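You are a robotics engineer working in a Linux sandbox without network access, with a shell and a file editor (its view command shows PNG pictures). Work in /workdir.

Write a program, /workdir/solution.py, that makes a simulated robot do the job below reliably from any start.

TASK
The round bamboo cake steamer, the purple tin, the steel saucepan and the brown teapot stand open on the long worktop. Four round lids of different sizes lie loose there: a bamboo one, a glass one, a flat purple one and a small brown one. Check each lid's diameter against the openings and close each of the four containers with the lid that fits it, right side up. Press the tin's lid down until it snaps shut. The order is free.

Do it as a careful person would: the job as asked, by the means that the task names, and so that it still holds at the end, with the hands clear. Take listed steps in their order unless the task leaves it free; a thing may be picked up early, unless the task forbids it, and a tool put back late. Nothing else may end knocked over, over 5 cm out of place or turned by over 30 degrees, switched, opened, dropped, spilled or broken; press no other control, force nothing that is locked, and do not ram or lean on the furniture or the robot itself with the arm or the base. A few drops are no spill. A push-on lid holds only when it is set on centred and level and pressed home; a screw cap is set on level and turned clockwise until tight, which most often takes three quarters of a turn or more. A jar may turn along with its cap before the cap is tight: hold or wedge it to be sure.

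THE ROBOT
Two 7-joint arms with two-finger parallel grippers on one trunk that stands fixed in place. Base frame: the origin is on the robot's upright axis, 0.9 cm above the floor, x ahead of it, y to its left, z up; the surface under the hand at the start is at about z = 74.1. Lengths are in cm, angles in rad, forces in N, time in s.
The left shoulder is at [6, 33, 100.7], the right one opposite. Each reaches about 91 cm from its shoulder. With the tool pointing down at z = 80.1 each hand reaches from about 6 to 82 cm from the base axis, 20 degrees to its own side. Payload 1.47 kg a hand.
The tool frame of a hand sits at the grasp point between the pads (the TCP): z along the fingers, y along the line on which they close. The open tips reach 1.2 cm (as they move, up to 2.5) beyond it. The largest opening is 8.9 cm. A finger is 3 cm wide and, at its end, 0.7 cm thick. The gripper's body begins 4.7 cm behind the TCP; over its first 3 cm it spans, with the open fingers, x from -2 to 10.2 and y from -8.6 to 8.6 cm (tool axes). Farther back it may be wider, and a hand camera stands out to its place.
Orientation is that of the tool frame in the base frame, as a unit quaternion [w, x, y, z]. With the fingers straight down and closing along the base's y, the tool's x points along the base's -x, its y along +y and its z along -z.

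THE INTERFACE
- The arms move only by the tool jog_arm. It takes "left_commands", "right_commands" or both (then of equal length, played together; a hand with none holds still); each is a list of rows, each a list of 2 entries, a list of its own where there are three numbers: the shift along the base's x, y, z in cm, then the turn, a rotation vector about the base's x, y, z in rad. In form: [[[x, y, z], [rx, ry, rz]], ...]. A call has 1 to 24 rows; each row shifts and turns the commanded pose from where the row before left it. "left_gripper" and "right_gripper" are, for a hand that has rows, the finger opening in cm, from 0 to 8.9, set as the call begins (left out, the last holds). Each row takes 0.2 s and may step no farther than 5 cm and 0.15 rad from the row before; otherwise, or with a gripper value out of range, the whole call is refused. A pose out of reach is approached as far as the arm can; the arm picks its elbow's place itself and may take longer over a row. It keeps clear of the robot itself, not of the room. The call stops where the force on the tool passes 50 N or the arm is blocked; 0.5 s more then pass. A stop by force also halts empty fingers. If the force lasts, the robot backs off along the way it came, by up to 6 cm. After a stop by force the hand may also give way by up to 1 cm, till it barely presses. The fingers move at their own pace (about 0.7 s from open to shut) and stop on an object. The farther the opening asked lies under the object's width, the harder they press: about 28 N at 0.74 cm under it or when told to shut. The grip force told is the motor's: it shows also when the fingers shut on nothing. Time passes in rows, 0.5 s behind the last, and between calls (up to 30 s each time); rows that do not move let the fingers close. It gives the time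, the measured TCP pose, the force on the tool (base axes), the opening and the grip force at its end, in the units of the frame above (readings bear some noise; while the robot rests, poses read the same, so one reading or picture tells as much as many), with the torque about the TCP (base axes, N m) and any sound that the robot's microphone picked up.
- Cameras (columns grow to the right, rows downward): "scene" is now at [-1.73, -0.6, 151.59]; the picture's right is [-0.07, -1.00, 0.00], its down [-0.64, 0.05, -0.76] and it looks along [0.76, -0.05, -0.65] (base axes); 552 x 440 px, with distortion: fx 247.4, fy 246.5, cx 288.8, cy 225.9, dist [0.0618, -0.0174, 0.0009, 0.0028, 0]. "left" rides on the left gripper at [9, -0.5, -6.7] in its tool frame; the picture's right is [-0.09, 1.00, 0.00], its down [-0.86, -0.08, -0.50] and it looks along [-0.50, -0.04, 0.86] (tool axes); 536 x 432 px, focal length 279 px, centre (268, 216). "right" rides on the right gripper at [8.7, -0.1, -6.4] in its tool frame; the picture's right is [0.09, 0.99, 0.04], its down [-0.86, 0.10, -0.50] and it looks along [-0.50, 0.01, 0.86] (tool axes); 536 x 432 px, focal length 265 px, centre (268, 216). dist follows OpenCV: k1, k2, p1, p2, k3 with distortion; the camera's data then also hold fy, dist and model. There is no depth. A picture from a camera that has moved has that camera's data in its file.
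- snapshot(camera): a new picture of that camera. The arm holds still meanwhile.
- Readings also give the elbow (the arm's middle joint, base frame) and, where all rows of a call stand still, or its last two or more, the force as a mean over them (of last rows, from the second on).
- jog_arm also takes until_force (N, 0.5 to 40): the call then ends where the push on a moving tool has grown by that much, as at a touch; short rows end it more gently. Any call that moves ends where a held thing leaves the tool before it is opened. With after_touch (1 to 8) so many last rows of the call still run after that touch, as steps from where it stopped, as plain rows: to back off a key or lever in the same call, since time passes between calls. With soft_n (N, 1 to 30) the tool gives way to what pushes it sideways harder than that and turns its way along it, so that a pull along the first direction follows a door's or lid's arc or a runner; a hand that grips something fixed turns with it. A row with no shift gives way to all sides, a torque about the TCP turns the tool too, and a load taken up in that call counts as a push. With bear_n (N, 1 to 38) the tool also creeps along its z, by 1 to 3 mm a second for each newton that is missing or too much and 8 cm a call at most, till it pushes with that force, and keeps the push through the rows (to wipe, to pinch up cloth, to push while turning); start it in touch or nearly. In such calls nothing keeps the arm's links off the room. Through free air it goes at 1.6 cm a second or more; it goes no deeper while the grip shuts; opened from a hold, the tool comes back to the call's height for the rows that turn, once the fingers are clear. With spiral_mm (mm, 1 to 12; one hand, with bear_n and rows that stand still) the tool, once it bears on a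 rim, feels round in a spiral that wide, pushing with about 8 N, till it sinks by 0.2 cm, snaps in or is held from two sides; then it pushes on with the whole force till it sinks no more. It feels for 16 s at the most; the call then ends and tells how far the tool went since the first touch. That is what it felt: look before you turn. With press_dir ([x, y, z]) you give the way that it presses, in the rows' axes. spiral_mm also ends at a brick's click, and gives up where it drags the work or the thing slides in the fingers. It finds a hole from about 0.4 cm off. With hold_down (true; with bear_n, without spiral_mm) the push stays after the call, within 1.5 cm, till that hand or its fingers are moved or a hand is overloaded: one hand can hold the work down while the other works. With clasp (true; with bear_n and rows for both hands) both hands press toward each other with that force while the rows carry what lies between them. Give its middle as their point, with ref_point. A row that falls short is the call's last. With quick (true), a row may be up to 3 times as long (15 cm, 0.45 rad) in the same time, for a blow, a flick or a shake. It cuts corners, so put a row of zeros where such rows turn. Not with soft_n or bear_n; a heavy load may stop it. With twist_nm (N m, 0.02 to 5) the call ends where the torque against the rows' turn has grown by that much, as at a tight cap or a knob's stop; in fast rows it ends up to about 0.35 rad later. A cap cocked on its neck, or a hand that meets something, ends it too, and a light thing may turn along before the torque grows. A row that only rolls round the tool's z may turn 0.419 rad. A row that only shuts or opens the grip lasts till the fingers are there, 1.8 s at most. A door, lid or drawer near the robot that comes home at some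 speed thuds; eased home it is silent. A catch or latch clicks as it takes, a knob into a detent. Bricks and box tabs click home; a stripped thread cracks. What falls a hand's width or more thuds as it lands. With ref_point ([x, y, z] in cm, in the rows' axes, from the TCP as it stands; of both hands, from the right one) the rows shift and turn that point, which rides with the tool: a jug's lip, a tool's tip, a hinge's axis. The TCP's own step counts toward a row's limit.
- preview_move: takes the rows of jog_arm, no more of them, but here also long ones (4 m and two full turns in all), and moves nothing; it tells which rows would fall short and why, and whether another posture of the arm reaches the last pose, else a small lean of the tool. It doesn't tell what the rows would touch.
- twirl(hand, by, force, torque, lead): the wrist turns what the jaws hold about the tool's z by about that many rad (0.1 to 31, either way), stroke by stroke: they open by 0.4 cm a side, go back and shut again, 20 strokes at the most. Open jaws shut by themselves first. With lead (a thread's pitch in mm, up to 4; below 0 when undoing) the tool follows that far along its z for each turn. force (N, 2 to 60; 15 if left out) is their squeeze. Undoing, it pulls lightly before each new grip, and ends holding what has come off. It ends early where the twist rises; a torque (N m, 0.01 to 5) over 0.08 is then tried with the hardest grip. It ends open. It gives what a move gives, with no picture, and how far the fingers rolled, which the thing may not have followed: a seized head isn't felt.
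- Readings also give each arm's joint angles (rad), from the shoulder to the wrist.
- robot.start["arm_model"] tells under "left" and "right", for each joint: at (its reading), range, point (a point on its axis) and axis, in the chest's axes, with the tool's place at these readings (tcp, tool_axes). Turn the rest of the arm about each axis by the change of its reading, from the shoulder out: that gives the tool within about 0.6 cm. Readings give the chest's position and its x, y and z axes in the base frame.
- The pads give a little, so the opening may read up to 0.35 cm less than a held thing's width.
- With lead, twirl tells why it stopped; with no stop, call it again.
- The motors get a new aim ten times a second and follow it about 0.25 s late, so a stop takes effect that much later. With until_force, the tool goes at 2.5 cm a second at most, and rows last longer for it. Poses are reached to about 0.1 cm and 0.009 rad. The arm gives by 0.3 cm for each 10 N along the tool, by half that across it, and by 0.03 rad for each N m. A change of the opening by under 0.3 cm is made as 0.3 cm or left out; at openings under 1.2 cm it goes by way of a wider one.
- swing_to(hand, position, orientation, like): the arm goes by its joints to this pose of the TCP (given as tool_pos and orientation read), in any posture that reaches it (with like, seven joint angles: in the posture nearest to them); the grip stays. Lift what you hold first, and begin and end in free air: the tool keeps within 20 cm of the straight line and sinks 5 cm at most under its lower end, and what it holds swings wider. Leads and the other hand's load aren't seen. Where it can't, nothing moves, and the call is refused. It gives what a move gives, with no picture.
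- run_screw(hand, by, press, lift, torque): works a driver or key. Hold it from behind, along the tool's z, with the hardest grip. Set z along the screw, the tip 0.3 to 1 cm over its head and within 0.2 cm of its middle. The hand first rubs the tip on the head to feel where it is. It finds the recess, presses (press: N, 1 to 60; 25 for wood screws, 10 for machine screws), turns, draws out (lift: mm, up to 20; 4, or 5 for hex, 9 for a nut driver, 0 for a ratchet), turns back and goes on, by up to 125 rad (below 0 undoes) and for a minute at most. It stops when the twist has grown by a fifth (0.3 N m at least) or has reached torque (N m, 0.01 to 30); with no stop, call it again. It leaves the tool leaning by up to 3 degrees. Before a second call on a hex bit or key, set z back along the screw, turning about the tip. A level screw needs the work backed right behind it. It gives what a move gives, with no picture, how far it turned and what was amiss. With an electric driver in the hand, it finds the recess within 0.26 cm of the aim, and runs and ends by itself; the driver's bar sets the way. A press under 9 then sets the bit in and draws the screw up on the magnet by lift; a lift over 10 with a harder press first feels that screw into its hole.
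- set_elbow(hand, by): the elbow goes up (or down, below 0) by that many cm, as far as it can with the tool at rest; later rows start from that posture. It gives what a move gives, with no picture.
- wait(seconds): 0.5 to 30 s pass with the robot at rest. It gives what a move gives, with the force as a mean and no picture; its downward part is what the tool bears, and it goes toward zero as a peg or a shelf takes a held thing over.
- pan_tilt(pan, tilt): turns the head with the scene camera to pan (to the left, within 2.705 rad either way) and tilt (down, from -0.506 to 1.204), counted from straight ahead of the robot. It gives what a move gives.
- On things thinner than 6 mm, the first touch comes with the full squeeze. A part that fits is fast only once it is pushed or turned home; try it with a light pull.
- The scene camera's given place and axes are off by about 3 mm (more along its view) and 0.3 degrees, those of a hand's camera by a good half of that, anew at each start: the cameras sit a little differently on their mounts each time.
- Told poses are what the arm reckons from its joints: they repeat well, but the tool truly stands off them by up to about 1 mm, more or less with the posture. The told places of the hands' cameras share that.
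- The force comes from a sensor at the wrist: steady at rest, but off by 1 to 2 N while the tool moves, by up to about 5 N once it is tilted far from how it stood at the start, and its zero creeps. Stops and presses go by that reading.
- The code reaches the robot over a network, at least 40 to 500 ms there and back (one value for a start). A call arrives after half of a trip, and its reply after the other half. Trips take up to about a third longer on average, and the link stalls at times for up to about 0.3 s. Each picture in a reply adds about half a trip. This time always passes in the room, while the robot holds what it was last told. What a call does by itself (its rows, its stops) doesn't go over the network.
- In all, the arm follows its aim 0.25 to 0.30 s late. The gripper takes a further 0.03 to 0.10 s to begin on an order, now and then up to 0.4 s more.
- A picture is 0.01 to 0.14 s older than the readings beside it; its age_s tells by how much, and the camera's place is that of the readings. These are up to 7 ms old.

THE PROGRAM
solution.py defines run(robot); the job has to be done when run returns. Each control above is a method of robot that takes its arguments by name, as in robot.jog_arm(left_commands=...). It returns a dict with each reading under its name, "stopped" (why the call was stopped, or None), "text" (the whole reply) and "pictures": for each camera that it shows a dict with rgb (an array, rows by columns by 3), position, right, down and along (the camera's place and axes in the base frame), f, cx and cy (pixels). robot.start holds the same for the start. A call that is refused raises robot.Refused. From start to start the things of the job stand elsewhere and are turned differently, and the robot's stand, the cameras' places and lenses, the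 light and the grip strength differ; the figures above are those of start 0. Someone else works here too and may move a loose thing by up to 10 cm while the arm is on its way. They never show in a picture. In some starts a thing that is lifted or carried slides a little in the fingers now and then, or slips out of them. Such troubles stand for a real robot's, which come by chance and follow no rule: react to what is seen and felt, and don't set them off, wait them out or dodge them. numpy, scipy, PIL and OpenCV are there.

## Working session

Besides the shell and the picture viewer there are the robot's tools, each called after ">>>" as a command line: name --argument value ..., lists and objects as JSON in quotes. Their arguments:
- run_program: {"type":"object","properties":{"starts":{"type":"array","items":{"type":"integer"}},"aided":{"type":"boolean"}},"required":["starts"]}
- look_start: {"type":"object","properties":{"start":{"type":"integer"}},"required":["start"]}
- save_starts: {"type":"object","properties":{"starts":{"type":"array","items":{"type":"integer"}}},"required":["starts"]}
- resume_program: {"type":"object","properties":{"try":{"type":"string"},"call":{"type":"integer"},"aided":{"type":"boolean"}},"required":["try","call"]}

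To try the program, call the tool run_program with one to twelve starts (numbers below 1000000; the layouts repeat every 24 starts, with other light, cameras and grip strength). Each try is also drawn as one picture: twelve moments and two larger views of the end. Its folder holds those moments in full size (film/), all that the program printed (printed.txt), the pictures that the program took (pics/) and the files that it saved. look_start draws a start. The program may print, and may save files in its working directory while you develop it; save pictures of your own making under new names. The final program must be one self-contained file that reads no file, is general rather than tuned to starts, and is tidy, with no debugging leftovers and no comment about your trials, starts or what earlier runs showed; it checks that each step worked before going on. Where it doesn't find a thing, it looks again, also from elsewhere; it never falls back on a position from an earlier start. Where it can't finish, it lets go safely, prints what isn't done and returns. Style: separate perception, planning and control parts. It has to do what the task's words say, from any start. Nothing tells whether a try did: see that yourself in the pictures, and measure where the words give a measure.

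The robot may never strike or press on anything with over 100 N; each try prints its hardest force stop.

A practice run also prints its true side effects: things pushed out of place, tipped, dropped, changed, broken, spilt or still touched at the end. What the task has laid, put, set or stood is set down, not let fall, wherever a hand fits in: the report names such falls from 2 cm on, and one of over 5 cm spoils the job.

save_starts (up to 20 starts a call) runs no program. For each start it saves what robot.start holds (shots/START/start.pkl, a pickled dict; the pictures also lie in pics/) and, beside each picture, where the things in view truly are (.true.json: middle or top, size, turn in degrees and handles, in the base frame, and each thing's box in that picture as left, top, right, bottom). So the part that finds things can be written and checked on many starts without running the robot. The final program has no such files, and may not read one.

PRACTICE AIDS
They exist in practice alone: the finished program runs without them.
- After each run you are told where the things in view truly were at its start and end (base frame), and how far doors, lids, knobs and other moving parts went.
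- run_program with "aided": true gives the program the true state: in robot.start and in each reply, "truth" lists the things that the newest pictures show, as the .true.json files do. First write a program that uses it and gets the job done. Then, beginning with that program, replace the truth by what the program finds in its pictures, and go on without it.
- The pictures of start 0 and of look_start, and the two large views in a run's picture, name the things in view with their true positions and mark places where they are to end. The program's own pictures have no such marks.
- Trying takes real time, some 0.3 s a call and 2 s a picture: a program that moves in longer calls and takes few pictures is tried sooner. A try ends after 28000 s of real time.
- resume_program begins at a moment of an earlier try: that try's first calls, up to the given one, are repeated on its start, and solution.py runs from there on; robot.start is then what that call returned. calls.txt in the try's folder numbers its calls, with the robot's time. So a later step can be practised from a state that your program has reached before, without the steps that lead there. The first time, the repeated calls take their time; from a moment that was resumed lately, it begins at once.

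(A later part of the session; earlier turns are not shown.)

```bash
    """The shortest level shift that takes the lid out from under whatever overhangs it."""
    tall = obstacles[obstacles[:, 3] > lid.foot[2] + 6.8]
    low = obstacles[obstacles[:, 3] > lid.foot[2] + 2.5]

    def gap(shift, parts):
        return np.min(np.linalg.norm(parts[:, :2] - (lid.centre + shift)[:2], axis=1) - parts[:, 2] - lid.radius,
                      initial=99.0)

    def cost(shift):
        crowding = max(1.3 - gap(shift, tall), 0) + max(min(gap(0.0, low), 0.5) - gap(shift, low), 0)
        return 10 * crowding + np.linalg.norm(shift) + 0.7 * max(-shift[0], 0)

    return min((length * heading(angle) for length in np.arange(0, 12.1, 0.5) for angle in AROUND[::4]), key=cost)


def sighting_offsets(grasp, lid):
    """Where to hold the lid, from over its container, so that the hand cameras see the rim past it."""
    back, left = -heading(grasp.yaw), heading(grasp.yaw + np.pi / 2)
    offsets = [(7.0 + 0.65 * lid.radius) * back]
    if len(grasp.hands) == 1:
        offsets.insert(0, (4.0 + 0.8 * lid.radius) * back - SIDE[grasp.hands[0]] * (5.0 + lid.radius) * left)
    return offsets


def reaching(hand, tips, least_tilt):
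    """The pose with the shut finger tips at this place that leans no more than the arm's reach demands."""
    for tilt in np.arange(least_tilt, 66 * DEG, 3 * DEG):
        pose = Pose(tips, bearing(hand, tips), tilt).placing(lowest_tip(0.0), tips)
        if stretch(hand, pose) < LONGEST_STRETCH - 1.0:
            return pose
    raise StepFailed("it is out of reach")


def nearer_hand(thing):
    return "left" if thing.centre[1] > 0 else "right"


def inspection_poses(hand, lid):
    """Two poses above a lid from which the hand's camera sees how it leans."""
    ahead = heading(bearing(hand, lid.centre))
    return [reaching(hand, lid.centre + height * UP - back * ahead, CAMERA_DOWN)
            for height, back in ((11.0, 1.0), (14.0, 11.0))]


EOF
cat > src/50_control.py <<'EOF'
# ------------------------------------------------------------------ control

MAX_ROWS = 24
NO_TURN = [0.0, 0.0, 0.0]
STILL = [[0.0, 0.0, 0.0], NO_TURN]
TOUCH = 3.0
SET_DOWN = 4.0
BUMP = 6.0
CLASP_FORCE = 10.0
HARDEST_PRESS = 37.0


class FellShort(StepFailed):
    """An arm could not follow its rows."""


class Arms:
    """Moves the hands, takes pictures and keeps the robot's latest readings."""

    def __init__(self, robot):
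        self.robot = robot
        self.state = robot.start

    def pose(self, hand):
        return Pose.from_reading(self.state[hand + "_tool_pos"], self.state[hand + "_orientation"])

    def opening(self, hand):
        return self.state[hand + "_grip_width"]

    def force(self, hand):
        return np.array(self.state[hand + "_force"], float)

    def view(self, camera):
        view = View(camera, self.robot.snapshot(camera=camera)["pictures"][camera])
        for hand in HANDS:
            elbow = np.array(self.state[hand + "_elbow"], float)
            view.hide_balls(*arm_balls(hand, self.pose(hand), self.opening(hand), elbow))
        return view

    def _call(self, control, **arguments):
        """Make one call. Tell whether an asked-for touch ended it; any other stop is a failure."""
        try:
            self.state = getattr(self.robot, control)(**arguments)
        except self.robot.Refused as refusal:
            raise StepFailed(f"a move was refused: {refusal}") from refusal
        stopped = self.state["stopped"]
        if stopped and "as was asked" not in stopped:
            raise StepFailed(stopped)
        if not stopped and "out of reach" in self.state["text"]:
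            raise FellShort("a pose was out of reach")
        return bool(stopped)

    def jog(self, rows, opening=None, **options):
        """Play each hand's rows, and tell whether a touch ended them."""
        for first in range(0, len(next(iter(rows.values()))), MAX_ROWS):
            arguments = {hand + "_commands": rows[hand][first:first + MAX_ROWS] for hand in rows}
            if opening is not None:
                arguments.update({hand + "_gripper": float(opening) for hand in rows})
            if self._call("jog_arm", **arguments, **options):
                return True
        return False

    def move(self, goals, stride=4.5, swing=0.14, **options):
        """Take each hand along a straight line to its pose, easing in and out."""
        starts = {hand: self.pose(hand) for hand in goals}
        strides = 0.0
        for hand, goal in goals.items():
            start = starts[hand]
            turn = abs(goal.yaw - start.yaw) + np.hypot(goal.tilt - start.tilt, goal.roll - start.roll)
            strides = max(strides, np.linalg.norm(goal.position - start.position) / stride, turn / swing)
        steps = np.array([0.5, *np.ones(max(int(np.ceil(strides)) - 1, 0)), 0.5])
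        shares = np.concatenate([[0.0], np.cumsum(steps) / steps.sum()])
        rows = {}
        for hand, goal in goals.items():
            path = [starts[hand].toward(goal, share) for share in shares]
            rows[hand] = [[(b.position - a.position).tolist(),
                           Rotation.from_matrix(b.axes @ a.axes.T).as_rotvec().tolist()]
                          for a, b in zip(path, path[1:])]
        return self.jog(rows, **options)

    def shift(self, shifts, stride=4.5, **options):
        """Shift each hand without turning it."""
        count = max(int(np.ceil(max(map(np.linalg.norm, shifts.values())) / stride)), 1)
        return self.jog({hand: [[(shift / count).tolist(), NO_TURN]] * count for hand, shift in shifts.items()},
                        **options)

    def set_opening(self, hand, opening):
        self.jog({hand: [STILL] * 4}, opening)

    def rise(self, hands, z):
        """Lift those of the hands that are under this height straight up to it."""
        goals = {hand: self.pose(hand).at_height(z) for hand in hands if self.pose(hand).position[2] < z - 0.5}
        for hand in goals:
            while stretch(hand, goals[hand]) > LONGEST_STRETCH + 0.5 and goals[hand].tilt < 70 * DEG:
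                goals[hand] = replace(goals[hand], tilt=goals[hand].tilt + 2 * DEG)
        if goals:
            self.move(goals, stride=3.0)

    def travel(self, goals, z, opening=None):
        """Take the hands to their poses by way of this height, feeling their way down from it."""
        self.rise(goals, z)
        high = {hand: goal.at_height(max(goal.position[2], z)) for hand, goal in goals.items()}
        self.move(high, opening=opening)
        if any(goal.position[2] < z - 0.3 for goal in goals.values()):
            self.descend(goals)

    def descend(self, goals):
        if self.move(goals, stride=1.0, until_force=BUMP):
            raise StepFailed("the hand met something on its way down")

    def unwind(self, hand):
        """In free air, bring a twisted upper arm back to the posture with the elbow on top."""
        if abs(self.state[hand + "_joint angles"][2]) < 0.45:
            return
        pose = self.pose(hand)
        ahead = bearing(hand, pose.position)
        like = [-SIDE[hand] * ahead, 0.0, 0.0, 2.0, 0.0, 0.8, SIDE[hand] * (pose.yaw - ahead)]
        with suppress(StepFailed):
            self._call("swing_to", hand=hand, position=pose.position.tolist(),
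                       orientation=[float(part) for part in self.state[hand + "_orientation"]],
                       like=[float(angle) for angle in like])

    def face_worktop(self):
        """Aim the head, and roll both wrists, each the way that its joint allows, till the cameras lead."""
        self._call("pan_tilt", pan=0.0, tilt=0.78)
        turns = {hand: SIDE[hand] * ((np.pi / 2 - SIDE[hand] * self.pose(hand).yaw) % (2 * np.pi) - np.pi / 2)
                 for hand in HANDS}
        count = max(int(np.ceil(max(map(abs, turns.values())) / 0.145)), 1)
        self.jog({hand: [[STILL[0], [0.0, 0.0, turn / count]]] * count for hand, turn in turns.items()})

    def press_till_snap(self, hand):
        """From just above a lid, press harder step by step, giving way sideways. Tell whether it snapped."""
        idle = self.force(hand)
        if not self.shift({hand: -3.0 * UP}, 0.25, until_force=TOUCH):
            raise StepFailed("the finger tips did not meet the lid")
        pressed, snapped = np.zeros(3), False
        while not snapped and pressed[2] > -6.0 and (push := self.force(hand) - idle)[2] < HARDEST_PRESS:
            step = 0.02 * level(push) - (0.4 if push[2] < 28.0 else 0.2) * UP
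            self.jog({hand: [[step.tolist(), NO_TURN], STILL, STILL]})
            pressed += step
            snapped = any(sound in str(self.state.get("heard")) for sound in ("snap", "click"))
        self.shift({hand: UP - pressed}, 0.5)
        return snapped


class Hold:
    """A lid in the hands: where it is in them, and how it is moved."""

    def __init__(self, arms, grasp, lid):
        self.arms, self.grasp, self.hands = arms, grasp, grasp.hands
        self.note(lid)

    def note(self, lid):
        """Take this as the lid's present place."""
        self._lid = lid
        self._in_hands = {hand: self.arms.pose(hand).to_tool(lid.centre) for hand in self.hands}

    @property
    def lid(self):
        places = [self.arms.pose(hand).to_base(point) for hand, point in self._in_hands.items()]
        return replace(self._lid, centre=np.mean(places, axis=0))

    def carry_to(self, foot, stride=3.0, **options):
        """Shift the lid to this place, and tell whether a touch ended the move."""
        return self.carry(foot - self.lid.foot, stride, **options)


class Pinch(Hold):
    """One hand holds a lid by its knob or loop."""

    def take(self, lid):
        arms, (hand,), goals = self.arms, self.hands, self.grasp.poses(lid)
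        if arms.move(goals, stride=0.3, until_force=TOUCH):
            if arms.pose(hand).position[2] > goals[hand].position[2] + 1.4:
                raise StepFailed("the fingers came down on the handle")
            arms.shift({hand: 0.25 * UP})
        arms.set_opening(hand, 0.0)
        if abs(arms.opening(hand) - lid.scale * lid.kind.handle.width) > 0.45:
            raise StepFailed("the fingers did not close on the handle")
        self.note(lid)

    def carry(self, shift, stride, **options):
        return self.arms.move({hand: self.arms.pose(hand).shifted(shift) for hand in self.hands}, stride, **options)

    def bring_over(self, container):
        self.grasp = self.grasp.turned_to(container)
        (hand,), place = self.hands, level(container.centre) + self.lid.centre[2] * UP
        goal = replace(self.arms.pose(hand), yaw=self.grasp.yaw).placing(self._in_hands[hand], place)
        self.arms.move({hand: goal}, stride=3.0, swing=0.1)

    def let_go(self):
        self.arms.set_opening(self.hands[0], self.lid.kind.handle.opening)


class Clasp(Hold):
    """The tips of both shut hands press a flat lid between them."""

    def _span(self):
        return self.arms.pose("left").position - self.arms.pose("right").position

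    def _spread(self, by):
        self.arms.shift({hand: SIDE[hand] * by * heading(self.grasp.yaw + np.pi / 2) for hand in HANDS}, 0.3)

    def _press(self, shift, rows, **options):
        row = [(shift / rows).tolist(), NO_TURN]
        touched = self.arms.jog({hand: [row] * rows for hand in HANDS}, clasp=True, bear_n=CLASP_FORCE,
                                ref_point=(self._span() / 2).tolist(), **options)
        if np.linalg.norm(self._span()) < 2 * self.lid.radius + 1.0:
            raise StepFailed("the lid is not between the hands")
        return touched

    def take(self, lid, on_worktop=True):
        self.arms.descend(self.grasp.poses(lid, 1.4 if on_worktop else 0.7))
        for hand in HANDS if on_worktop else ():
            if not self.arms.shift({hand: -2.0 * UP}, 0.15, until_force=TOUCH):
                raise StepFailed("the finger tips did not meet the worktop")
            self.arms.shift({hand: 0.25 * UP})
        if abs(self._span()[2]) > 0.6:
            raise StepFailed("a hand came down on the lid")
        self._spread(0.3 - CLASP_GAP)
        self._press(np.zeros(3), 6)
        self.note(lid)

    def carry(self, shift, stride, **options):
        goal = self.lid.centre + shift
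        for _ in range(4):
            with suppress(FellShort):
                rest = goal - self.lid.centre
                return self._press(rest, int(np.linalg.norm(rest) / min(stride, 0.8)) + 1, **options)
        raise FellShort("the arms cannot carry the lid there")

    def bring_over(self, container):
        self.carry(level(container.centre - self.lid.centre), 3.0)

    def let_go(self):
        self._spread(1.5)


EOF
cat > src/60_job.py <<'EOF'
# ------------------------------------------------------------------ the job

ATTEMPTS = 5
LOOKS = 7
MOST_CHANGE = 0.3


class Job:
    """Closes the containers one by one, checking each step and trying again where one fails."""

    def __init__(self, robot):
        self.arms = Arms(robot)
        self.worktop = Worktop()
        self.hold = None
        self.resting_places = {}
        self.closed = set()

    @property
    def carry_z(self):
        return self.worktop.middle[2] + CARRY_HEIGHT

    def travel(self, goals, opening=WIDE_OPEN):
        """Take these hands to their poses, and any other hand out of the way."""
        for hand in HANDS:
            if hand not in goals and np.linalg.norm(self.arms.pose(hand).position - PARKED[hand].position) > 2.0:
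                self.arms.travel({hand: PARKED[hand]}, self.carry_z + 3.0)
                self.arms.unwind(hand)
        self.arms.travel(goals, self.carry_z + 3.0, opening)

    def survey(self):
        """Look for all things, from one place after another till none is missing. Tell which are."""
        earlier, missing = [], LIDS + CONTAINERS
        for lookout in LOOKOUTS:
            self.travel(lookout)
            for hand in HANDS:
                self.arms.unwind(hand)
            views = [self.arms.view(camera) for camera in (*HANDS, "scene")]
            if earlier or self.worktop.things:
                missing = self.worktop.search(earlier + views)
            if not missing:
                break
            earlier = views[:2]
        return missing

    def approach(self, lid_kind, container_kind):
        """Come down to just above the lid in stages, starting over whenever something has moved."""
        opening = lid_kind.handle.opening if lid_kind.handle else 0.0
        for _ in range(LOOKS):
            planned = lid = self.worktop[lid_kind]
            grasp = choose_grasp(lid, self.worktop[container_kind], cylinders(self.worktop.others(lid_kind)))
            lean = 0.05 * bool(self.worktop.beneath(lid_kind))
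            views = []
            for above, tolerance in ((max(self.carry_z - lid.foot[2] - 2.0, 7.0), 1.5), (7.0, 0.6), (2.5, 0.35)):
                if views:
                    self.arms.descend(grasp.poses(lid, above))
                else:
                    self.travel(grasp.poses(lid, above), opening)
                others_moved = self.worktop.notice_moves(self.arms.view("scene"), but=lid_kind)
                fresh = [self.arms.view(hand) for hand in grasp.hands]
                seen = find(lid, fresh, NEARBY, lean=lean, cover=0.3)
                if not seen and not views:
                    raise StepFailed("the lid is not where it was seen")
                if not seen:
                    break
                stayed = level_distance(seen.centre, lid.centre) < tolerance
                lid = with_turn(seen, fresh) if above > 5.0 else seen
                self.worktop.follow(lid)
                if others_moved or not stayed or abs(np.sin(lid.turn - planned.turn)) > 0.07:
                    break
                views += fresh
            else:
                return grasp, find(lid, views, size=0.005, lean=lean) or lid
        raise StepFailed("the lid does not lie still")

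    def see_held_lid(self, firm=False):
        """Look where the lid is in the hands, and return those views with the lid blanked out."""
        views = [self.arms.view(hand) for hand in self.hold.hands]
        lid = find(self.hold.lid, views, height=0.2, cover=0.25)
        if not firm:
            lid = lid or find(self.hold.lid, views, 3.0, height=0.5, lean=0.05, cover=0.25)
        if not lid and not firm:
            raise StepFailed("the lid is not in the hand")
        if lid:
            self.hold.note(lid)
        for view in views:
            view.hide_thing(self.hold.lid)
        return views

    def pick_up(self, lid_kind, container_kind):
        grasp, lid = self.approach(lid_kind, container_kind)
        on_worktop = not self.worktop.beneath(lid_kind)
        if lid_kind.handle:
            self.hold = Pinch(self.arms, grasp, lid)
            self.hold.take(lid)
        else:
            self.hold = Clasp(self.arms, grasp, lid)
            self.hold.take(lid, on_worktop)
        self.see_held_lid()
        self.worktop.notice_moves(self.scene_view(), but=lid_kind)
        aside = way_out(self.hold.lid, cylinders(self.worktop.others(lid_kind))) if on_worktop else np.zeros(3)
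        if on_worktop:
            self.resting_places[lid_kind] = self.hold.lid.foot + aside
        self.hold.carry(0.8 * UP, 0.6)
        if aside.any():
            self.hold.carry(aside + min(0.3 * np.linalg.norm(aside), 1.0) * UP, 1.0)
        self.hold.carry(3.0 * UP, 0.6)
        self.see_held_lid()
        self.raise_lid()

    def raise_lid(self):
        self.hold.carry((self.carry_z - self.hold.lid.foot[2]) * UP, 2.5)

    def scene_view(self):
        view = self.arms.view("scene")
        view.hide_thing(self.hold.lid)
        return view

    def sight(self, container):
        """Measure the container's rim past the held lid, with the cameras that also measure the lid."""
        views = []
        for offset in sighting_offsets(self.hold.grasp, self.hold.lid):
            self.hold.carry_to(level(container.centre) + offset + self.carry_z * UP)
            fresh = self.see_held_lid()
            seen = find(container, fresh, NEARBY, cover=0.3)
            if not seen or level_distance(seen.centre, container.centre) > 2.0:
                return seen
            views += fresh
        return find(seen, views, size=0.005)

    def place(self, container_kind):
        """Set the held lid on its container, and keep holding it till it sits at the right depth."""
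        hold = self.hold
        for _ in range(LOOKS):
            self.raise_lid()
            expected = self.worktop[container_kind]
            if hold.grasp.turned_to(expected).slack(hold.lid.shifted(level(expected.centre - hold.lid.centre))) < -0.8:
                raise StepFailed("the container is out of reach with this grasp")
            hold.bring_over(expected)
            before = self.scene_view()
            container = self.sight(expected) or self.look_past_lid(expected)
            self.worktop.note(container)
            if level_distance(container.centre, expected.centre) < 2.0 and self.lower_onto(container, before):
                return
        raise StepFailed("the lid does not go into its seat")

    def look_past_lid(self, container):
        """Take the lid out of the way, and look for a container that has gone from where it was."""
        self.hold.carry(np.array([40.0 - self.hold.lid.centre[0], 0.0, 0.0]), 3.0)
        views = self.see_held_lid() + [self.scene_view()]
        seen = find(container, views, NEARBY + 3.0)
        if not seen or level_distance(seen.centre, container.centre) < 2.0:
            raise StepFailed("the container's rim cannot be made out")
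        return seen

    def lower_onto(self, container, before):
        """Lower the lid unless the container has moved since the view. Tell whether it reached its seat."""
        hold = self.hold
        seat = hold.lid.seated_on(container).foot
        hold.carry_to(level(seat) + self.carry_z * UP)
        if change_at(container, before, self.scene_view()) > MOST_CHANGE:
            return False
        self.see_held_lid(firm=True)
        if hold.carry_to(seat + 3.5 * UP, 1.0, until_force=BUMP):
            return False
        self.see_held_lid(firm=True)
        if change_at(container, before, self.scene_view()) > MOST_CHANGE:
            return False
        hold.carry_to(seat + 1.5 * UP, 0.7)
        hold.carry_to(seat + 1.3 * UP, 0.2)
        touched = hold.carry_to(seat - 0.9 * UP, 0.2, until_force=SET_DOWN)
        return (touched and abs(hold.lid.foot[2] - seat[2]) < 0.4
                and change_at(container, before, self.scene_view()) < MOST_CHANGE)

    def let_go(self):
        hold, self.hold = self.hold, None
        self.worktop.note(hold.lid)
        hold.let_go()

    def is_seated(self, lid_kind, container_kind):
        """Look closely whether the lid lies level in its seat."""
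        container = self.worktop.beneath(lid_kind)
        if not container or container.kind != container_kind:
            return False
        lid = self.worktop[lid_kind]
        hand, views = nearer_hand(lid), []
        for pose in inspection_poses(hand, lid):
            self.travel({hand: pose.at_height(max(pose.position[2], self.carry_z + 2.8))})
            views.append(self.arms.view(hand))
        seen = find(lid, views, NEARBY, lean=0.05)
        if not seen:
            raise StepFailed("the lid does not show on its container")
        self.worktop.follow(seen)
        return np.hypot(*seen.lean) < 0.01 + 0.18 / seen.radius and seen.foot[2] < lid.seated_on(container).foot[2] + 0.6

    def press_shut(self, lid_kind):
        lid = self.worktop[lid_kind]
        hand = nearer_hand(lid)
        pose = reaching(hand, lid.centre + 5.0 * UP, 10 * DEG)
        self.travel({hand: pose}, opening=0.0)
        seen = find(lid, [self.arms.view(hand)])
        if not seen or level_distance(seen.centre, lid.centre) > 0.8:
            raise StepFailed("the lid is not where it was seen")
        self.arms.descend({hand: pose.placing(lowest_tip(0.0), seen.centre + 1.5 * UP)})
        if not self.arms.press_till_snap(hand):
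            raise StepFailed("the lid did not snap")

    def recover(self):
        """Set a lid that is still in the hands down where it lay, let go and lift the hands clear."""
        if self.hold:
            with suppress(StepFailed):
                lid = self.hold.lid
                if lid.foot[2] > self.worktop.middle[2] + 5.0:
                    self.raise_lid()
                    rest = lid.standing_at(self.resting_places[lid.kind])
                    rest = rest.shifted(way_out(rest, cylinders(self.worktop.others(lid.kind))))
                    self.hold.carry_to(level(rest.foot) + self.carry_z * UP)
                self.hold.carry((self.worktop.middle[2] - 0.5 - self.hold.lid.foot[2]) * UP, 0.5, until_force=TOUCH)
            with suppress(StepFailed):
                self.let_go()
        with suppress(StepFailed):
            self.arms.rise(HANDS, self.carry_z + 3.0)

    def close(self, lid_kind, container_kind):
        for attempt in range(ATTEMPTS):
            try:
                if attempt and {lid_kind, container_kind} & set(self.survey()):
                    raise StepFailed("the lid or its container is not to be seen")
                if not self.is_seated(lid_kind, container_kind):
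                    self.pick_up(lid_kind, container_kind)
                    self.place(container_kind)
                    self.let_go()
                    if not self.is_seated(lid_kind, container_kind):
                        raise StepFailed("the lid does not lie level in its seat")
                if lid_kind.snaps:
                    self.press_shut(lid_kind)
                self.closed.add(container_kind)
                return
            except StepFailed as failure:
                print(f"Closing the {container_kind.name}, attempt {attempt + 1}: {failure}.")
                self.recover()

    def do(self):
        self.arms.face_worktop()
        self.survey()
        lids, containers = ([self.worktop[kind] for kind in kinds if kind in self.worktop.things]
                            for kinds in (LIDS, CONTAINERS))
        pairs = match_lids(lids, containers)
        for lid, container in pairs:
            print(f"The {lid.kind.name} ({2 * lid.radius:.1f} cm) fits the {container.kind.name} "
                  f"({2 * container.radius:.1f} cm).")
        for lid, container in pairs:
            self.close(lid.kind, container.kind)
            self.survey()


def run(robot):
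    job = Job(robot)
    try:
        job.do()
    except StepFailed as failure:
        print(f"Stopped: {failure}.")
        job.recover()
    still_open = [kind.name for kind in CONTAINERS if kind not in job.closed]
    print(f"Not done: closing the {', the '.join(still_open)}." if still_open else "All four containers are closed.")
EOF
cat > src/debug.py <<'EOF'


# ---- development wrapper (not part of the final program)
import pickle, traceback, inspect, time, builtins
np.set_printoptions(precision=2,suppress=True,linewidth=200)
_LOG=open('log.txt','w'); _T={}; _META=[]; _S={'t':0,'arms':None}
def log(*a): builtins.print('%6.1f'%_S['t'],*a,file=_LOG,flush=True)
def print(*a):
    log('PRINT',*a)
    if not a[0].startswith('The '): builtins.print(*a)
_NAME={BAMBOO_LID:'steamer lid',STEAMER:'bamboo steamer',GLASS_LID:'saucepan lid',SAUCEPAN:'saucepan',BROWN_LID:'teapot lid',TEAPOT:'teapot',PURPLE_LID:'tin lid',TIN:'purple milk powder tin'}
def _C(k):
    n=_NAME[k]
    if n not in _T: return np.zeros(3)
    t=_T[n]; c=np.array(t['centre'],float); c[2]=(t['foot_top_z'][0]+t['foot_top_z'][1]+t['centre'][2])/3-t['size'][2]/2 if t['tilt']==0 else t['centre'][2]-t['size'][2]/2
    if n=='saucepan':
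        d=level(np.array(t['handles'][0])-c); c=c-8.38*d/np.linalg.norm(d)
    if n=='teapot': c=c+0.4*heading(t['yaw']*DEG)
    return c
def _who(d=2):
    return '<'.join([f.function for f in inspect.stack(0)[d:d+7] if f.function in Job.__dict__ or f.function in('notice_moves','take')][:2])
class _R:
    def __init__(s,r): s.r=r; s.start=r.start; s.Refused=r.Refused
    def __getattr__(s,n):
        def f(**k):
            try: r=getattr(s.r,n)(**k)
            except s.Refused as e: log('!! REFUSED',n,e); raise
            if n=='snapshot':
                held=_S['job'].hold and _NAME[_S['job'].hold.lid.kind]
                for t in r.get('truth',[]):
                    o=_T.get(t['name'])
                    if o and t['name']!=held and np.linalg.norm(np.array(o['centre'])-t['centre'])>0.25: log('MOVED',t['name'],o['centre'],t['centre'],'tilt',t['tilt'],'yaw',o['yaw'],t['yaw'],_who())
                    _T[t['name']]=t
                _META.append(dict(cam=k['camera'],tag=_who(),truth=dict(_T),held=held and (held,_S['job'].hold.lid.centre.tolist()),state={a:v for a,v in _S['job'].arms.state.items() if a not in('pictures','truth')}))
                return {a:v for a,v in r.items() if a!='truth'}
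            _S['t']=r['time_s']
            if r.get('heard') or (r['stopped'] and 'as was asked' not in r['stopped']) or 'leant' in r['text'] or 'out of reach' in r['text']: log('!!',n,r.get('heard'),r['stopped'],[l for l in r['text'].split('\n') if 'leant' in l or 'reach' in l],_who())
            for h in HANDS:
                if h+'_commands' in k or k.get('hand')==h:
                    p=Pose.from_reading(r[h+'_tool_pos'],r[h+'_orientation'])
                    log('    .',n[:5],h[0],p.position,'ytr',np.round(np.array([p.yaw,p.tilt,p.roll])/DEG,1),'F',np.array(r[h+'_force']),'w',r[h+'_grip_width'],'q',np.array(r[h+'_joint angles']).round(1),'e',np.array(r[h+'_elbow']).round(),'TOUCH' if r['stopped'] else '',_who())
            return r
        return f
_find=find
def find(guess,views,*a,**k):
    t0=time.process_time(); f=_find(guess,views,*a,**k); w=_who()
    if not(w.startswith('notice') and f and level_distance(f.centre,guess.centre)<2):
        log('  find',guess.kind.name,''.join(v.camera[0] for v in views),'#%d'%(len(_META)-1),w,*(['NONE',guess.foot,_C(guess.kind)] if not f else ['d',f.centre-guess.centre,'err',f.foot-_C(f.kind),'s %.3f sup %.2f cov %.2f lean %.1f'%(f.scale,f.support,f.cover,np.hypot(*f.lean)/DEG)]),'%.1fs'%(time.process_time()-t0))
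    return f
_change=change_at
def change_at(t,a,b):
    c=_change(t,a,b); log('  change',t.kind.name,'#%d'%(len(_META)-1),'%.2f'%c,'off %.1f'%level_distance(t.centre,_C(t.kind)),'h %.1f'%(_S['job'].hold.lid.foot[2]-t.centre[2])); return c
_choose=choose_grasp
def choose_grasp(l,c,o):
    g=_choose(l,c,o); log('GRASP',l.kind.name,l.foot,g.hands,round(g.yaw/DEG),round(g.tilt/DEG),'room %.1f'%min(clearance(p,l.kind.handle.opening if l.kind.handle else 0,o) for p in g.poses(l).values()),'out',way_out(l,o)); return g
_lower=Job.lower_onto
def lower_onto(s,c,b):
    r=_lower(s,c,b); l=s.hold.lid; log('SEAT',l.kind.name,r,'believed',l.foot-l.seated_on(c).foot,'true',_C(l.kind)-_C(c.kind),_T.get(_NAME[l.kind],{}).get('tilt')); return r
Job.lower_onto=lower_onto
_seated=Job.is_seated
def is_seated(s,l,c):
    b=s.worktop.beneath(l); r=_seated(s,l,c)
    if b: log('CHECK',l.name,r,'lean %.1f'%(np.hypot(*s.worktop[l].lean)/DEG),'dz %.2f'%(s.worktop[l].foot[2]-s.worktop[l].seated_on(b).foot[2]),'true',_C(l)-_C(c),_T.get(_NAME[l],{}).get('tilt'))
    return r
Job.is_seated=is_seated
_init=Job.__init__
def __init__(s,r): _init(s,r); _S['job']=s
Job.__init__=__init__
_run=run
def run(robot):
    _S['rng']=np.random.default_rng(int(robot.start['pictures']['left']['f']*10))
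    try: _run(_R(robot))
    except Exception: log(traceback.format_exc()); raise
    finally: pickle.dump(_META,open('meta.pkl','wb')); _LOG.close()
EOF
cat > build.sh <<'EOF'
#!/bin/sh
cd /workdir/src; cat [1-6]0_*.py "$@" > ../solution.py; cd /tmp; python -c "exec(open('/workdir/solution.py').read())" && wc -l /workdir/solution.py
EOF
chmod +x build.sh; ./build.sh debug.py
```

```text
1377 /workdir/solution.py
```

>>> run_program --starts '[0]' --aided true

```text
start 0: the program crashed; ended at 8 s after 3 calls; force stops 0; side effects: none; picture: runs/012_start0/film.png
truly, at the start (base frame, cm): steamer lid middle [55.1, 33.9, 76.7], turned -89.0 degrees; bamboo steamer middle [80.0, 25.3, 77.7], turned -103.0 degrees; purple milk powder tin middle [82.3, 6.1, 82.5], turned -175.0 degrees; teapot lid middle [69.0, 7.4, 76.1], turned 9.0 degrees; teapot middle [59.5, -26.5, 80.0], turned -81.0 degrees; saucepan lid middle [55.6, -9.1, 77.0], turned -89.0 degrees; saucepan middle [87.8, -17.9, 79.0], turned -12.0 degrees; tin lid middle [53.3, 12.9, 74.7], turned -89.0 degrees
truly, at the end (base frame, cm): steamer lid middle [55.1, 33.9, 76.7], turned -89.0 degrees; bamboo steamer middle [80.0, 25.3, 77.7], turned -103.0 degrees; purple milk powder tin middle [82.3, 6.1, 82.5], turned -175.0 degrees; teapot lid middle [69.0, 7.4, 76.1], turned 9.0 degrees; teapot middle [59.5, -26.5, 80.0], turned -81.0 degrees; saucepan lid middle [55.6, -9.1, 77.0], turned -89.0 degrees; saucepan middle [87.8, -17.9, 79.0], turned -12.0 degrees; measuring jug middle [63.3, -51.6, 81.4], turned -39.0 degrees; tin lid middle [53.3, 12.9, 74.7], turned -89.0 degrees
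Traceback (most recent call last):
  File "solution.py", line 1375, in run
    try: _run(_R(robot))
         ~~~~^^^^^^^^^^^
  File "solution.py", line 1298, in run
    job.do()
    ~~~~~~^^
  File "solution.py", line 1283, in do
    self.survey()
    ~~~~~~~~~~~^^
  File "solution.py", line 1075, in survey
    self.arms.unwind(hand)
    ~~~~~~~~~~~~~~~~^^^^^^
  File "solution.py", line 919, in unwind
    with suppress(StepFailed):
         ^^^^^^^^
NameError: name 'suppress' is not defined
```

```bash
cd /workdir && cat build.sh && cat src/10_head.py src/20_things.py
```

```text
#!/bin/sh
cd /workdir/src; cat [1-6]0_*.py "$@" > ../solution.py; cd /tmp; python -c "exec(open('/workdir/solution.py').read())" && wc -l /workdir/solution.py
"""Close a steamer, a tin, a saucepan and a teapot with the lids that fit them.

Everything is found as circles in the camera pictures. Lids with a handle or knob
are carried by one hand; the flat lid is clasped between both and then pressed home.
Lengths are in cm, angles in rad and forces in N, in the robot's base frame.
"""
import colorsys
from dataclasses import dataclass, replace
from functools import cached_property

import cv2
import numpy as np
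from scipy.ndimage import gaussian_filter1d
from scipy.optimize import linear_sum_assignment
from scipy.spatial.transform import Rotation

DEG = np.pi / 180
UP = np.array([0.0, 0.0, 1.0])
HANDS = ("left", "right")
SIDE = {"left": 1.0, "right": -1.0}


class StepFailed(Exception):
    """A step did not have the effect that it should have had."""


def heading(angle):
    """The level unit vector at this angle from straight ahead."""
    return np.array([np.cos(angle), np.sin(angle), 0.0])


def level(vector):
    """The vector without its vertical part."""
    return np.array([vector[0], vector[1], 0.0])


def level_distance(a, b):
    return float(np.hypot(a[0] - b[0], a[1] - b[1]))


# ------------------------------------------------------------------ the robot's shape

CAMERA_AHEAD = np.diag([1.0, -1.0, -1.0])    # fingers down, hand camera on the far side
HALF_FINGER = 1.5
FINGER_THICKNESS = 0.7
WIDE_OPEN = 8.9
SHOULDER = {hand: np.array([6.0, 33.0 * SIDE[hand], 100.7]) for hand in HANDS}
WRIST = np.array([-7.6, 0.0, -24.7])         # in the tool frame


@dataclass(frozen=True)
class Pose:
    """A hand's TCP: the fingers lean by tilt toward the heading yaw, and by roll to its left."""
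    position: np.ndarray
    yaw: float
    tilt: float
    roll: float = 0.0

    @staticmethod
    def from_reading(position, quaternion):
        axes = Rotation.from_quat([*quaternion[1:], quaternion[0]]).as_matrix()
        yaw, roll, pitch = Rotation.from_matrix(axes @ CAMERA_AHEAD).as_euler("ZXY")
        return Pose(np.array(position, float), yaw, -pitch, roll)

    @property
    def axes(self):
        return Rotation.from_euler("ZXY", [self.yaw, self.roll, -self.tilt]).as_matrix() @ CAMERA_AHEAD

    def shifted(self, shift):
        return replace(self, position=self.position + shift)

    def at_height(self, z):
        return self.shifted((z - self.position[2]) * UP)

    def toward(self, other, share):
        """The pose that lies this share of the way to the other one."""
        mine = (self.position, self.yaw, self.tilt, self.roll)
        theirs = (other.position, other.yaw, other.tilt, other.roll)
        return Pose(*(a + share * (b - a) for a, b in zip(mine, theirs)))

    def to_base(self, points):
        return np.asarray(points) @ self.axes.T + self.position

    def to_tool(self, points):
        return (np.asarray(points) - self.position) @ self.axes

    def placing(self, tool_point, place):
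        """This pose, shifted so that a point given in the tool frame lies at the place."""
        return self.shifted(place - self.to_base(tool_point))


def tip_length(opening):
    """How far the finger tips reach beyond the TCP: they swing on links 5.5 cm long."""
    return np.sqrt(5.5 ** 2 - (opening / 2 - 0.9) ** 2) - 3.0


def lowest_tip(opening):
    """The point, in the tool frame, between the lower corners of a leaning hand's tips."""
    return np.array([-HALF_FINGER, 0.0, tip_length(opening)])


def hand_balls(opening):
    """Fingers, linkage, body, camera and wrist as balls (x, y, z, radius) in the tool frame."""
    tip, half = tip_length(opening), opening / 2
    balls = [(9.0, 0, -7.6, 2.6), (6.0, 0, -10.5, 2.0), (*WRIST, 6.0)]
    balls += [(0, 0, z, 4.4) for z in (-14.0, -18.0, -22.0, -26.0)]
    for side in (-1, 1):
        balls += [(x, side * (half + 0.4), tip - back, 0.8) for x in (-0.8, 0.8) for back in (0.7, 1.9, 3.1)]
        balls += [(0, side * (half + 1.0), tip - 2.6, 1.0), (0, side * (half + 1.3), tip - 4.4, 1.4),
                  (0, side * (half + 2.5), tip - 6.2, 1.7), (0, side * (half / 2 + 3.0), tip / 2 - 7.7, 1.8),
                  (0, side * (half / 2 + 1.4), tip / 2 - 6.3, 1.6), (0, side * 2.4, -10.5, 3.6)]
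    return np.array(balls)


def arm_balls(hand, pose, opening, elbow):
    """A whole arm as balls in the base frame: their centres and their radii."""
    balls, shoulder, wrist = hand_balls(opening), SHOULDER[hand], pose.to_base(WRIST)
    outward = np.cross(wrist - elbow, np.cross(elbow - shoulder, wrist - elbow))
    crook = elbow + 7.5 * outward / (np.linalg.norm(outward) + 1e-9)
    centres = [pose.to_base(balls[:, :3]), np.linspace(shoulder, elbow, 8), np.linspace(crook, wrist, 10)]
    return np.vstack(centres), np.concatenate([balls[:, 3], np.full(8, 8.0), np.linspace(8.0, 5.5, 10)])


def stretch(hand, pose):
    """How far the wrist is from the shoulder, at best, with the hand at this pose."""
    fingers = pose.axes[:, 2]
    offset = pose.position + WRIST[2] * fingers - SHOULDER[hand]
    along = offset @ fingers
    return np.hypot(along, np.linalg.norm(offset - along * fingers) + WRIST[0])


def bearing(hand, place):
    """The heading from the hand's shoulder to the place."""
    offset = place - SHOULDER[hand]
    return np.arctan2(offset[1], offset[0])


# ------------------------------------------------------------------ the things

AROUND = np.linspace(0, 2 * np.pi, 120, endpoint=False)

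# Tints: weights of red, green and blue.
LIGHT = (0.33, 0.34, 0.33)
DARK = (-0.33, -0.34, -0.33)
YELLOW = (0.9, 0.4, -1.0)
ORANGE = (1.1, 0.0, -0.45)
UNLIT_CLAY = (-1.0, -0.3, 0.3)
PALE = (0.0, 1.0, 0.0)
VIOLET = (0.4, -1.3, 1.2)

# Colours: the ranges of hue (degrees) and of saturation.
BAMBOO = ((12, 80), (0.15, 1.0))
BROWN = ((0, 50), (0.2, 1.0))
PURPLE = ((215, 360), (0.1, 1.0))
STEEL = ((0, 360), (0.0, 0.32))


@dataclass(frozen=True)
class Ring:
    """A circle round a thing's axis that shows in pictures."""
    radius: float
    height: float
    tint: tuple = None      # ends at the ring on the way outward; without one, any change of colour counts
    line: bool = False      # the tint shows as a thin line instead
    walled: bool = False    # a wall of the same colour lies under it, so that only its far side shows


@dataclass(frozen=True)
class Paint:
    """A circle round a thing's axis on which it has its typical colour."""
    radius: float
    height: float
    colour: tuple
    on_wall: bool = False


@dataclass(frozen=True)
class Handle:
    """A lid's knob or loop, and how the fingers stand when they close on it."""
    width: float
    opening: float
    tip_height: float       # the tips go this low unless they touch the lid before
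    tip_behind: float
    is_loop: bool = False


@dataclass(frozen=True)
class Kind:
    """The usual shape of a thing. Its first ring is a lid's edge or a container's rim."""
    name: str
    rings: tuple
    paint: Paint
    body: tuple             # radius and height
    arms: tuple = ()        # spout and handle, as upright cylinders: distance, radius, bottom, top
    lip: float = 0.0        # how far a seated lid reaches below the rim
    handle: Handle = None
    snaps: bool = False


STEAMER = Kind("steamer", (Ring(10.03, 7.05, YELLOW, walled=True), Ring(9.17, 7.05, DARK)),
               Paint(9.5, 7.05, BAMBOO), body=(10.1, 7.1))
SAUCEPAN = Kind("saucepan", (Ring(8.95, 9.2, LIGHT),), Paint(6.5, 9.2, STEEL), body=(9.0, 9.3))
TEAPOT = Kind("teapot", (Ring(3.85, 11.6, UNLIT_CLAY),), Paint(5.0, 10.5, BROWN), body=(7.0, 11.7),
              arms=((8.0, 1.8, 3.5, 10.5), (10.0, 1.4, 4.5, 11.0), (12.0, 1.1, 6.0, 12.0)))
TIN = Kind("tin", (Ring(5.79, 16.75, LIGHT, line=True),), Paint(5.9, 13.0, PURPLE, on_wall=True), body=(5.9, 16.8))
BAMBOO_LID = Kind("bamboo lid", (Ring(10.03, 3.0, YELLOW, walled=True),), Paint(6.0, 3.7, BAMBOO),
                  body=(10.1, 4.0), lip=0.75, handle=Handle(0.8, 4.0, 3.4, 0.6, is_loop=True))
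GLASS_LID = Kind("glass lid", (Ring(8.97, 1.0), Ring(8.12, 1.4), Ring(7.86, 1.05, DARK)), Paint(8.5, 1.2, STEEL),
                 body=(9.0, 3.0), lip=0.6, handle=Handle(4.05, 6.5, 3.9, 0.5))
BROWN_LID = Kind("brown lid", (Ring(4.3, 0.9), Ring(0.82, 3.67, ORANGE)), Paint(3.0, 1.7, BROWN),
                 body=(4.3, 3.0), lip=0.7, handle=Handle(1.95, 4.0, 1.3, 0.3))
PURPLE_LID = Kind("purple lid", (Ring(6.39, 1.1, VIOLET, walled=True), Ring(5.62, 1.2, PALE)),
                  Paint(6.0, 1.2, PURPLE), body=(6.4, 1.2), lip=0.75, snaps=True)
CONTAINERS = (STEAMER, SAUCEPAN, TEAPOT, TIN)
LIDS = (PURPLE_LID, BROWN_LID, BAMBOO_LID, GLASS_LID)


@dataclass(frozen=True)
class Thing:
    """A thing as it was seen."""
    kind: Kind
    centre: np.ndarray      # of its first ring
    scale: float = 1.0      # its size against the usual one
    lean: tuple = (0.0, 0.0)
    turn: float = 0.0       # the heading of its loop, or of its spout and handle
    support: float = 0.0    # the share of its rings, where in view, that showed as edges
    cover: float = 0.0      # the share of the way round on which they did

    @property
    def radius(self):
        return self.scale * self.kind.rings[0].radius

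    @property
    def foot(self):
        return self.centre - self.scale * self.kind.rings[0].height * UP

    def shifted(self, shift):
        return replace(self, centre=self.centre + shift)

    def standing_at(self, foot):
        return replace(self.shifted(foot - self.foot), lean=(0.0, 0.0))

    def seated_on(self, container):
        return self.standing_at(container.centre - self.scale * self.kind.lip * UP)

    def circle(self, radius, height):
        """Points of a circle round its axis; radius and height are those at the usual size."""
        around = radius * np.column_stack([np.cos(AROUND), np.sin(AROUND)])
        rise = height - self.kind.rings[0].height
        lean = np.asarray(self.lean)
        return self.centre + self.scale * np.column_stack([around + rise * lean, rise - around @ lean])

    def hull(self, margin):
        """Points round its body, from the foot up to the first ring."""
        radius = self.kind.body[0] + margin
        return np.vstack([self.circle(radius, height) for height in (self.kind.lip / 2, self.kind.rings[0].height)])
```

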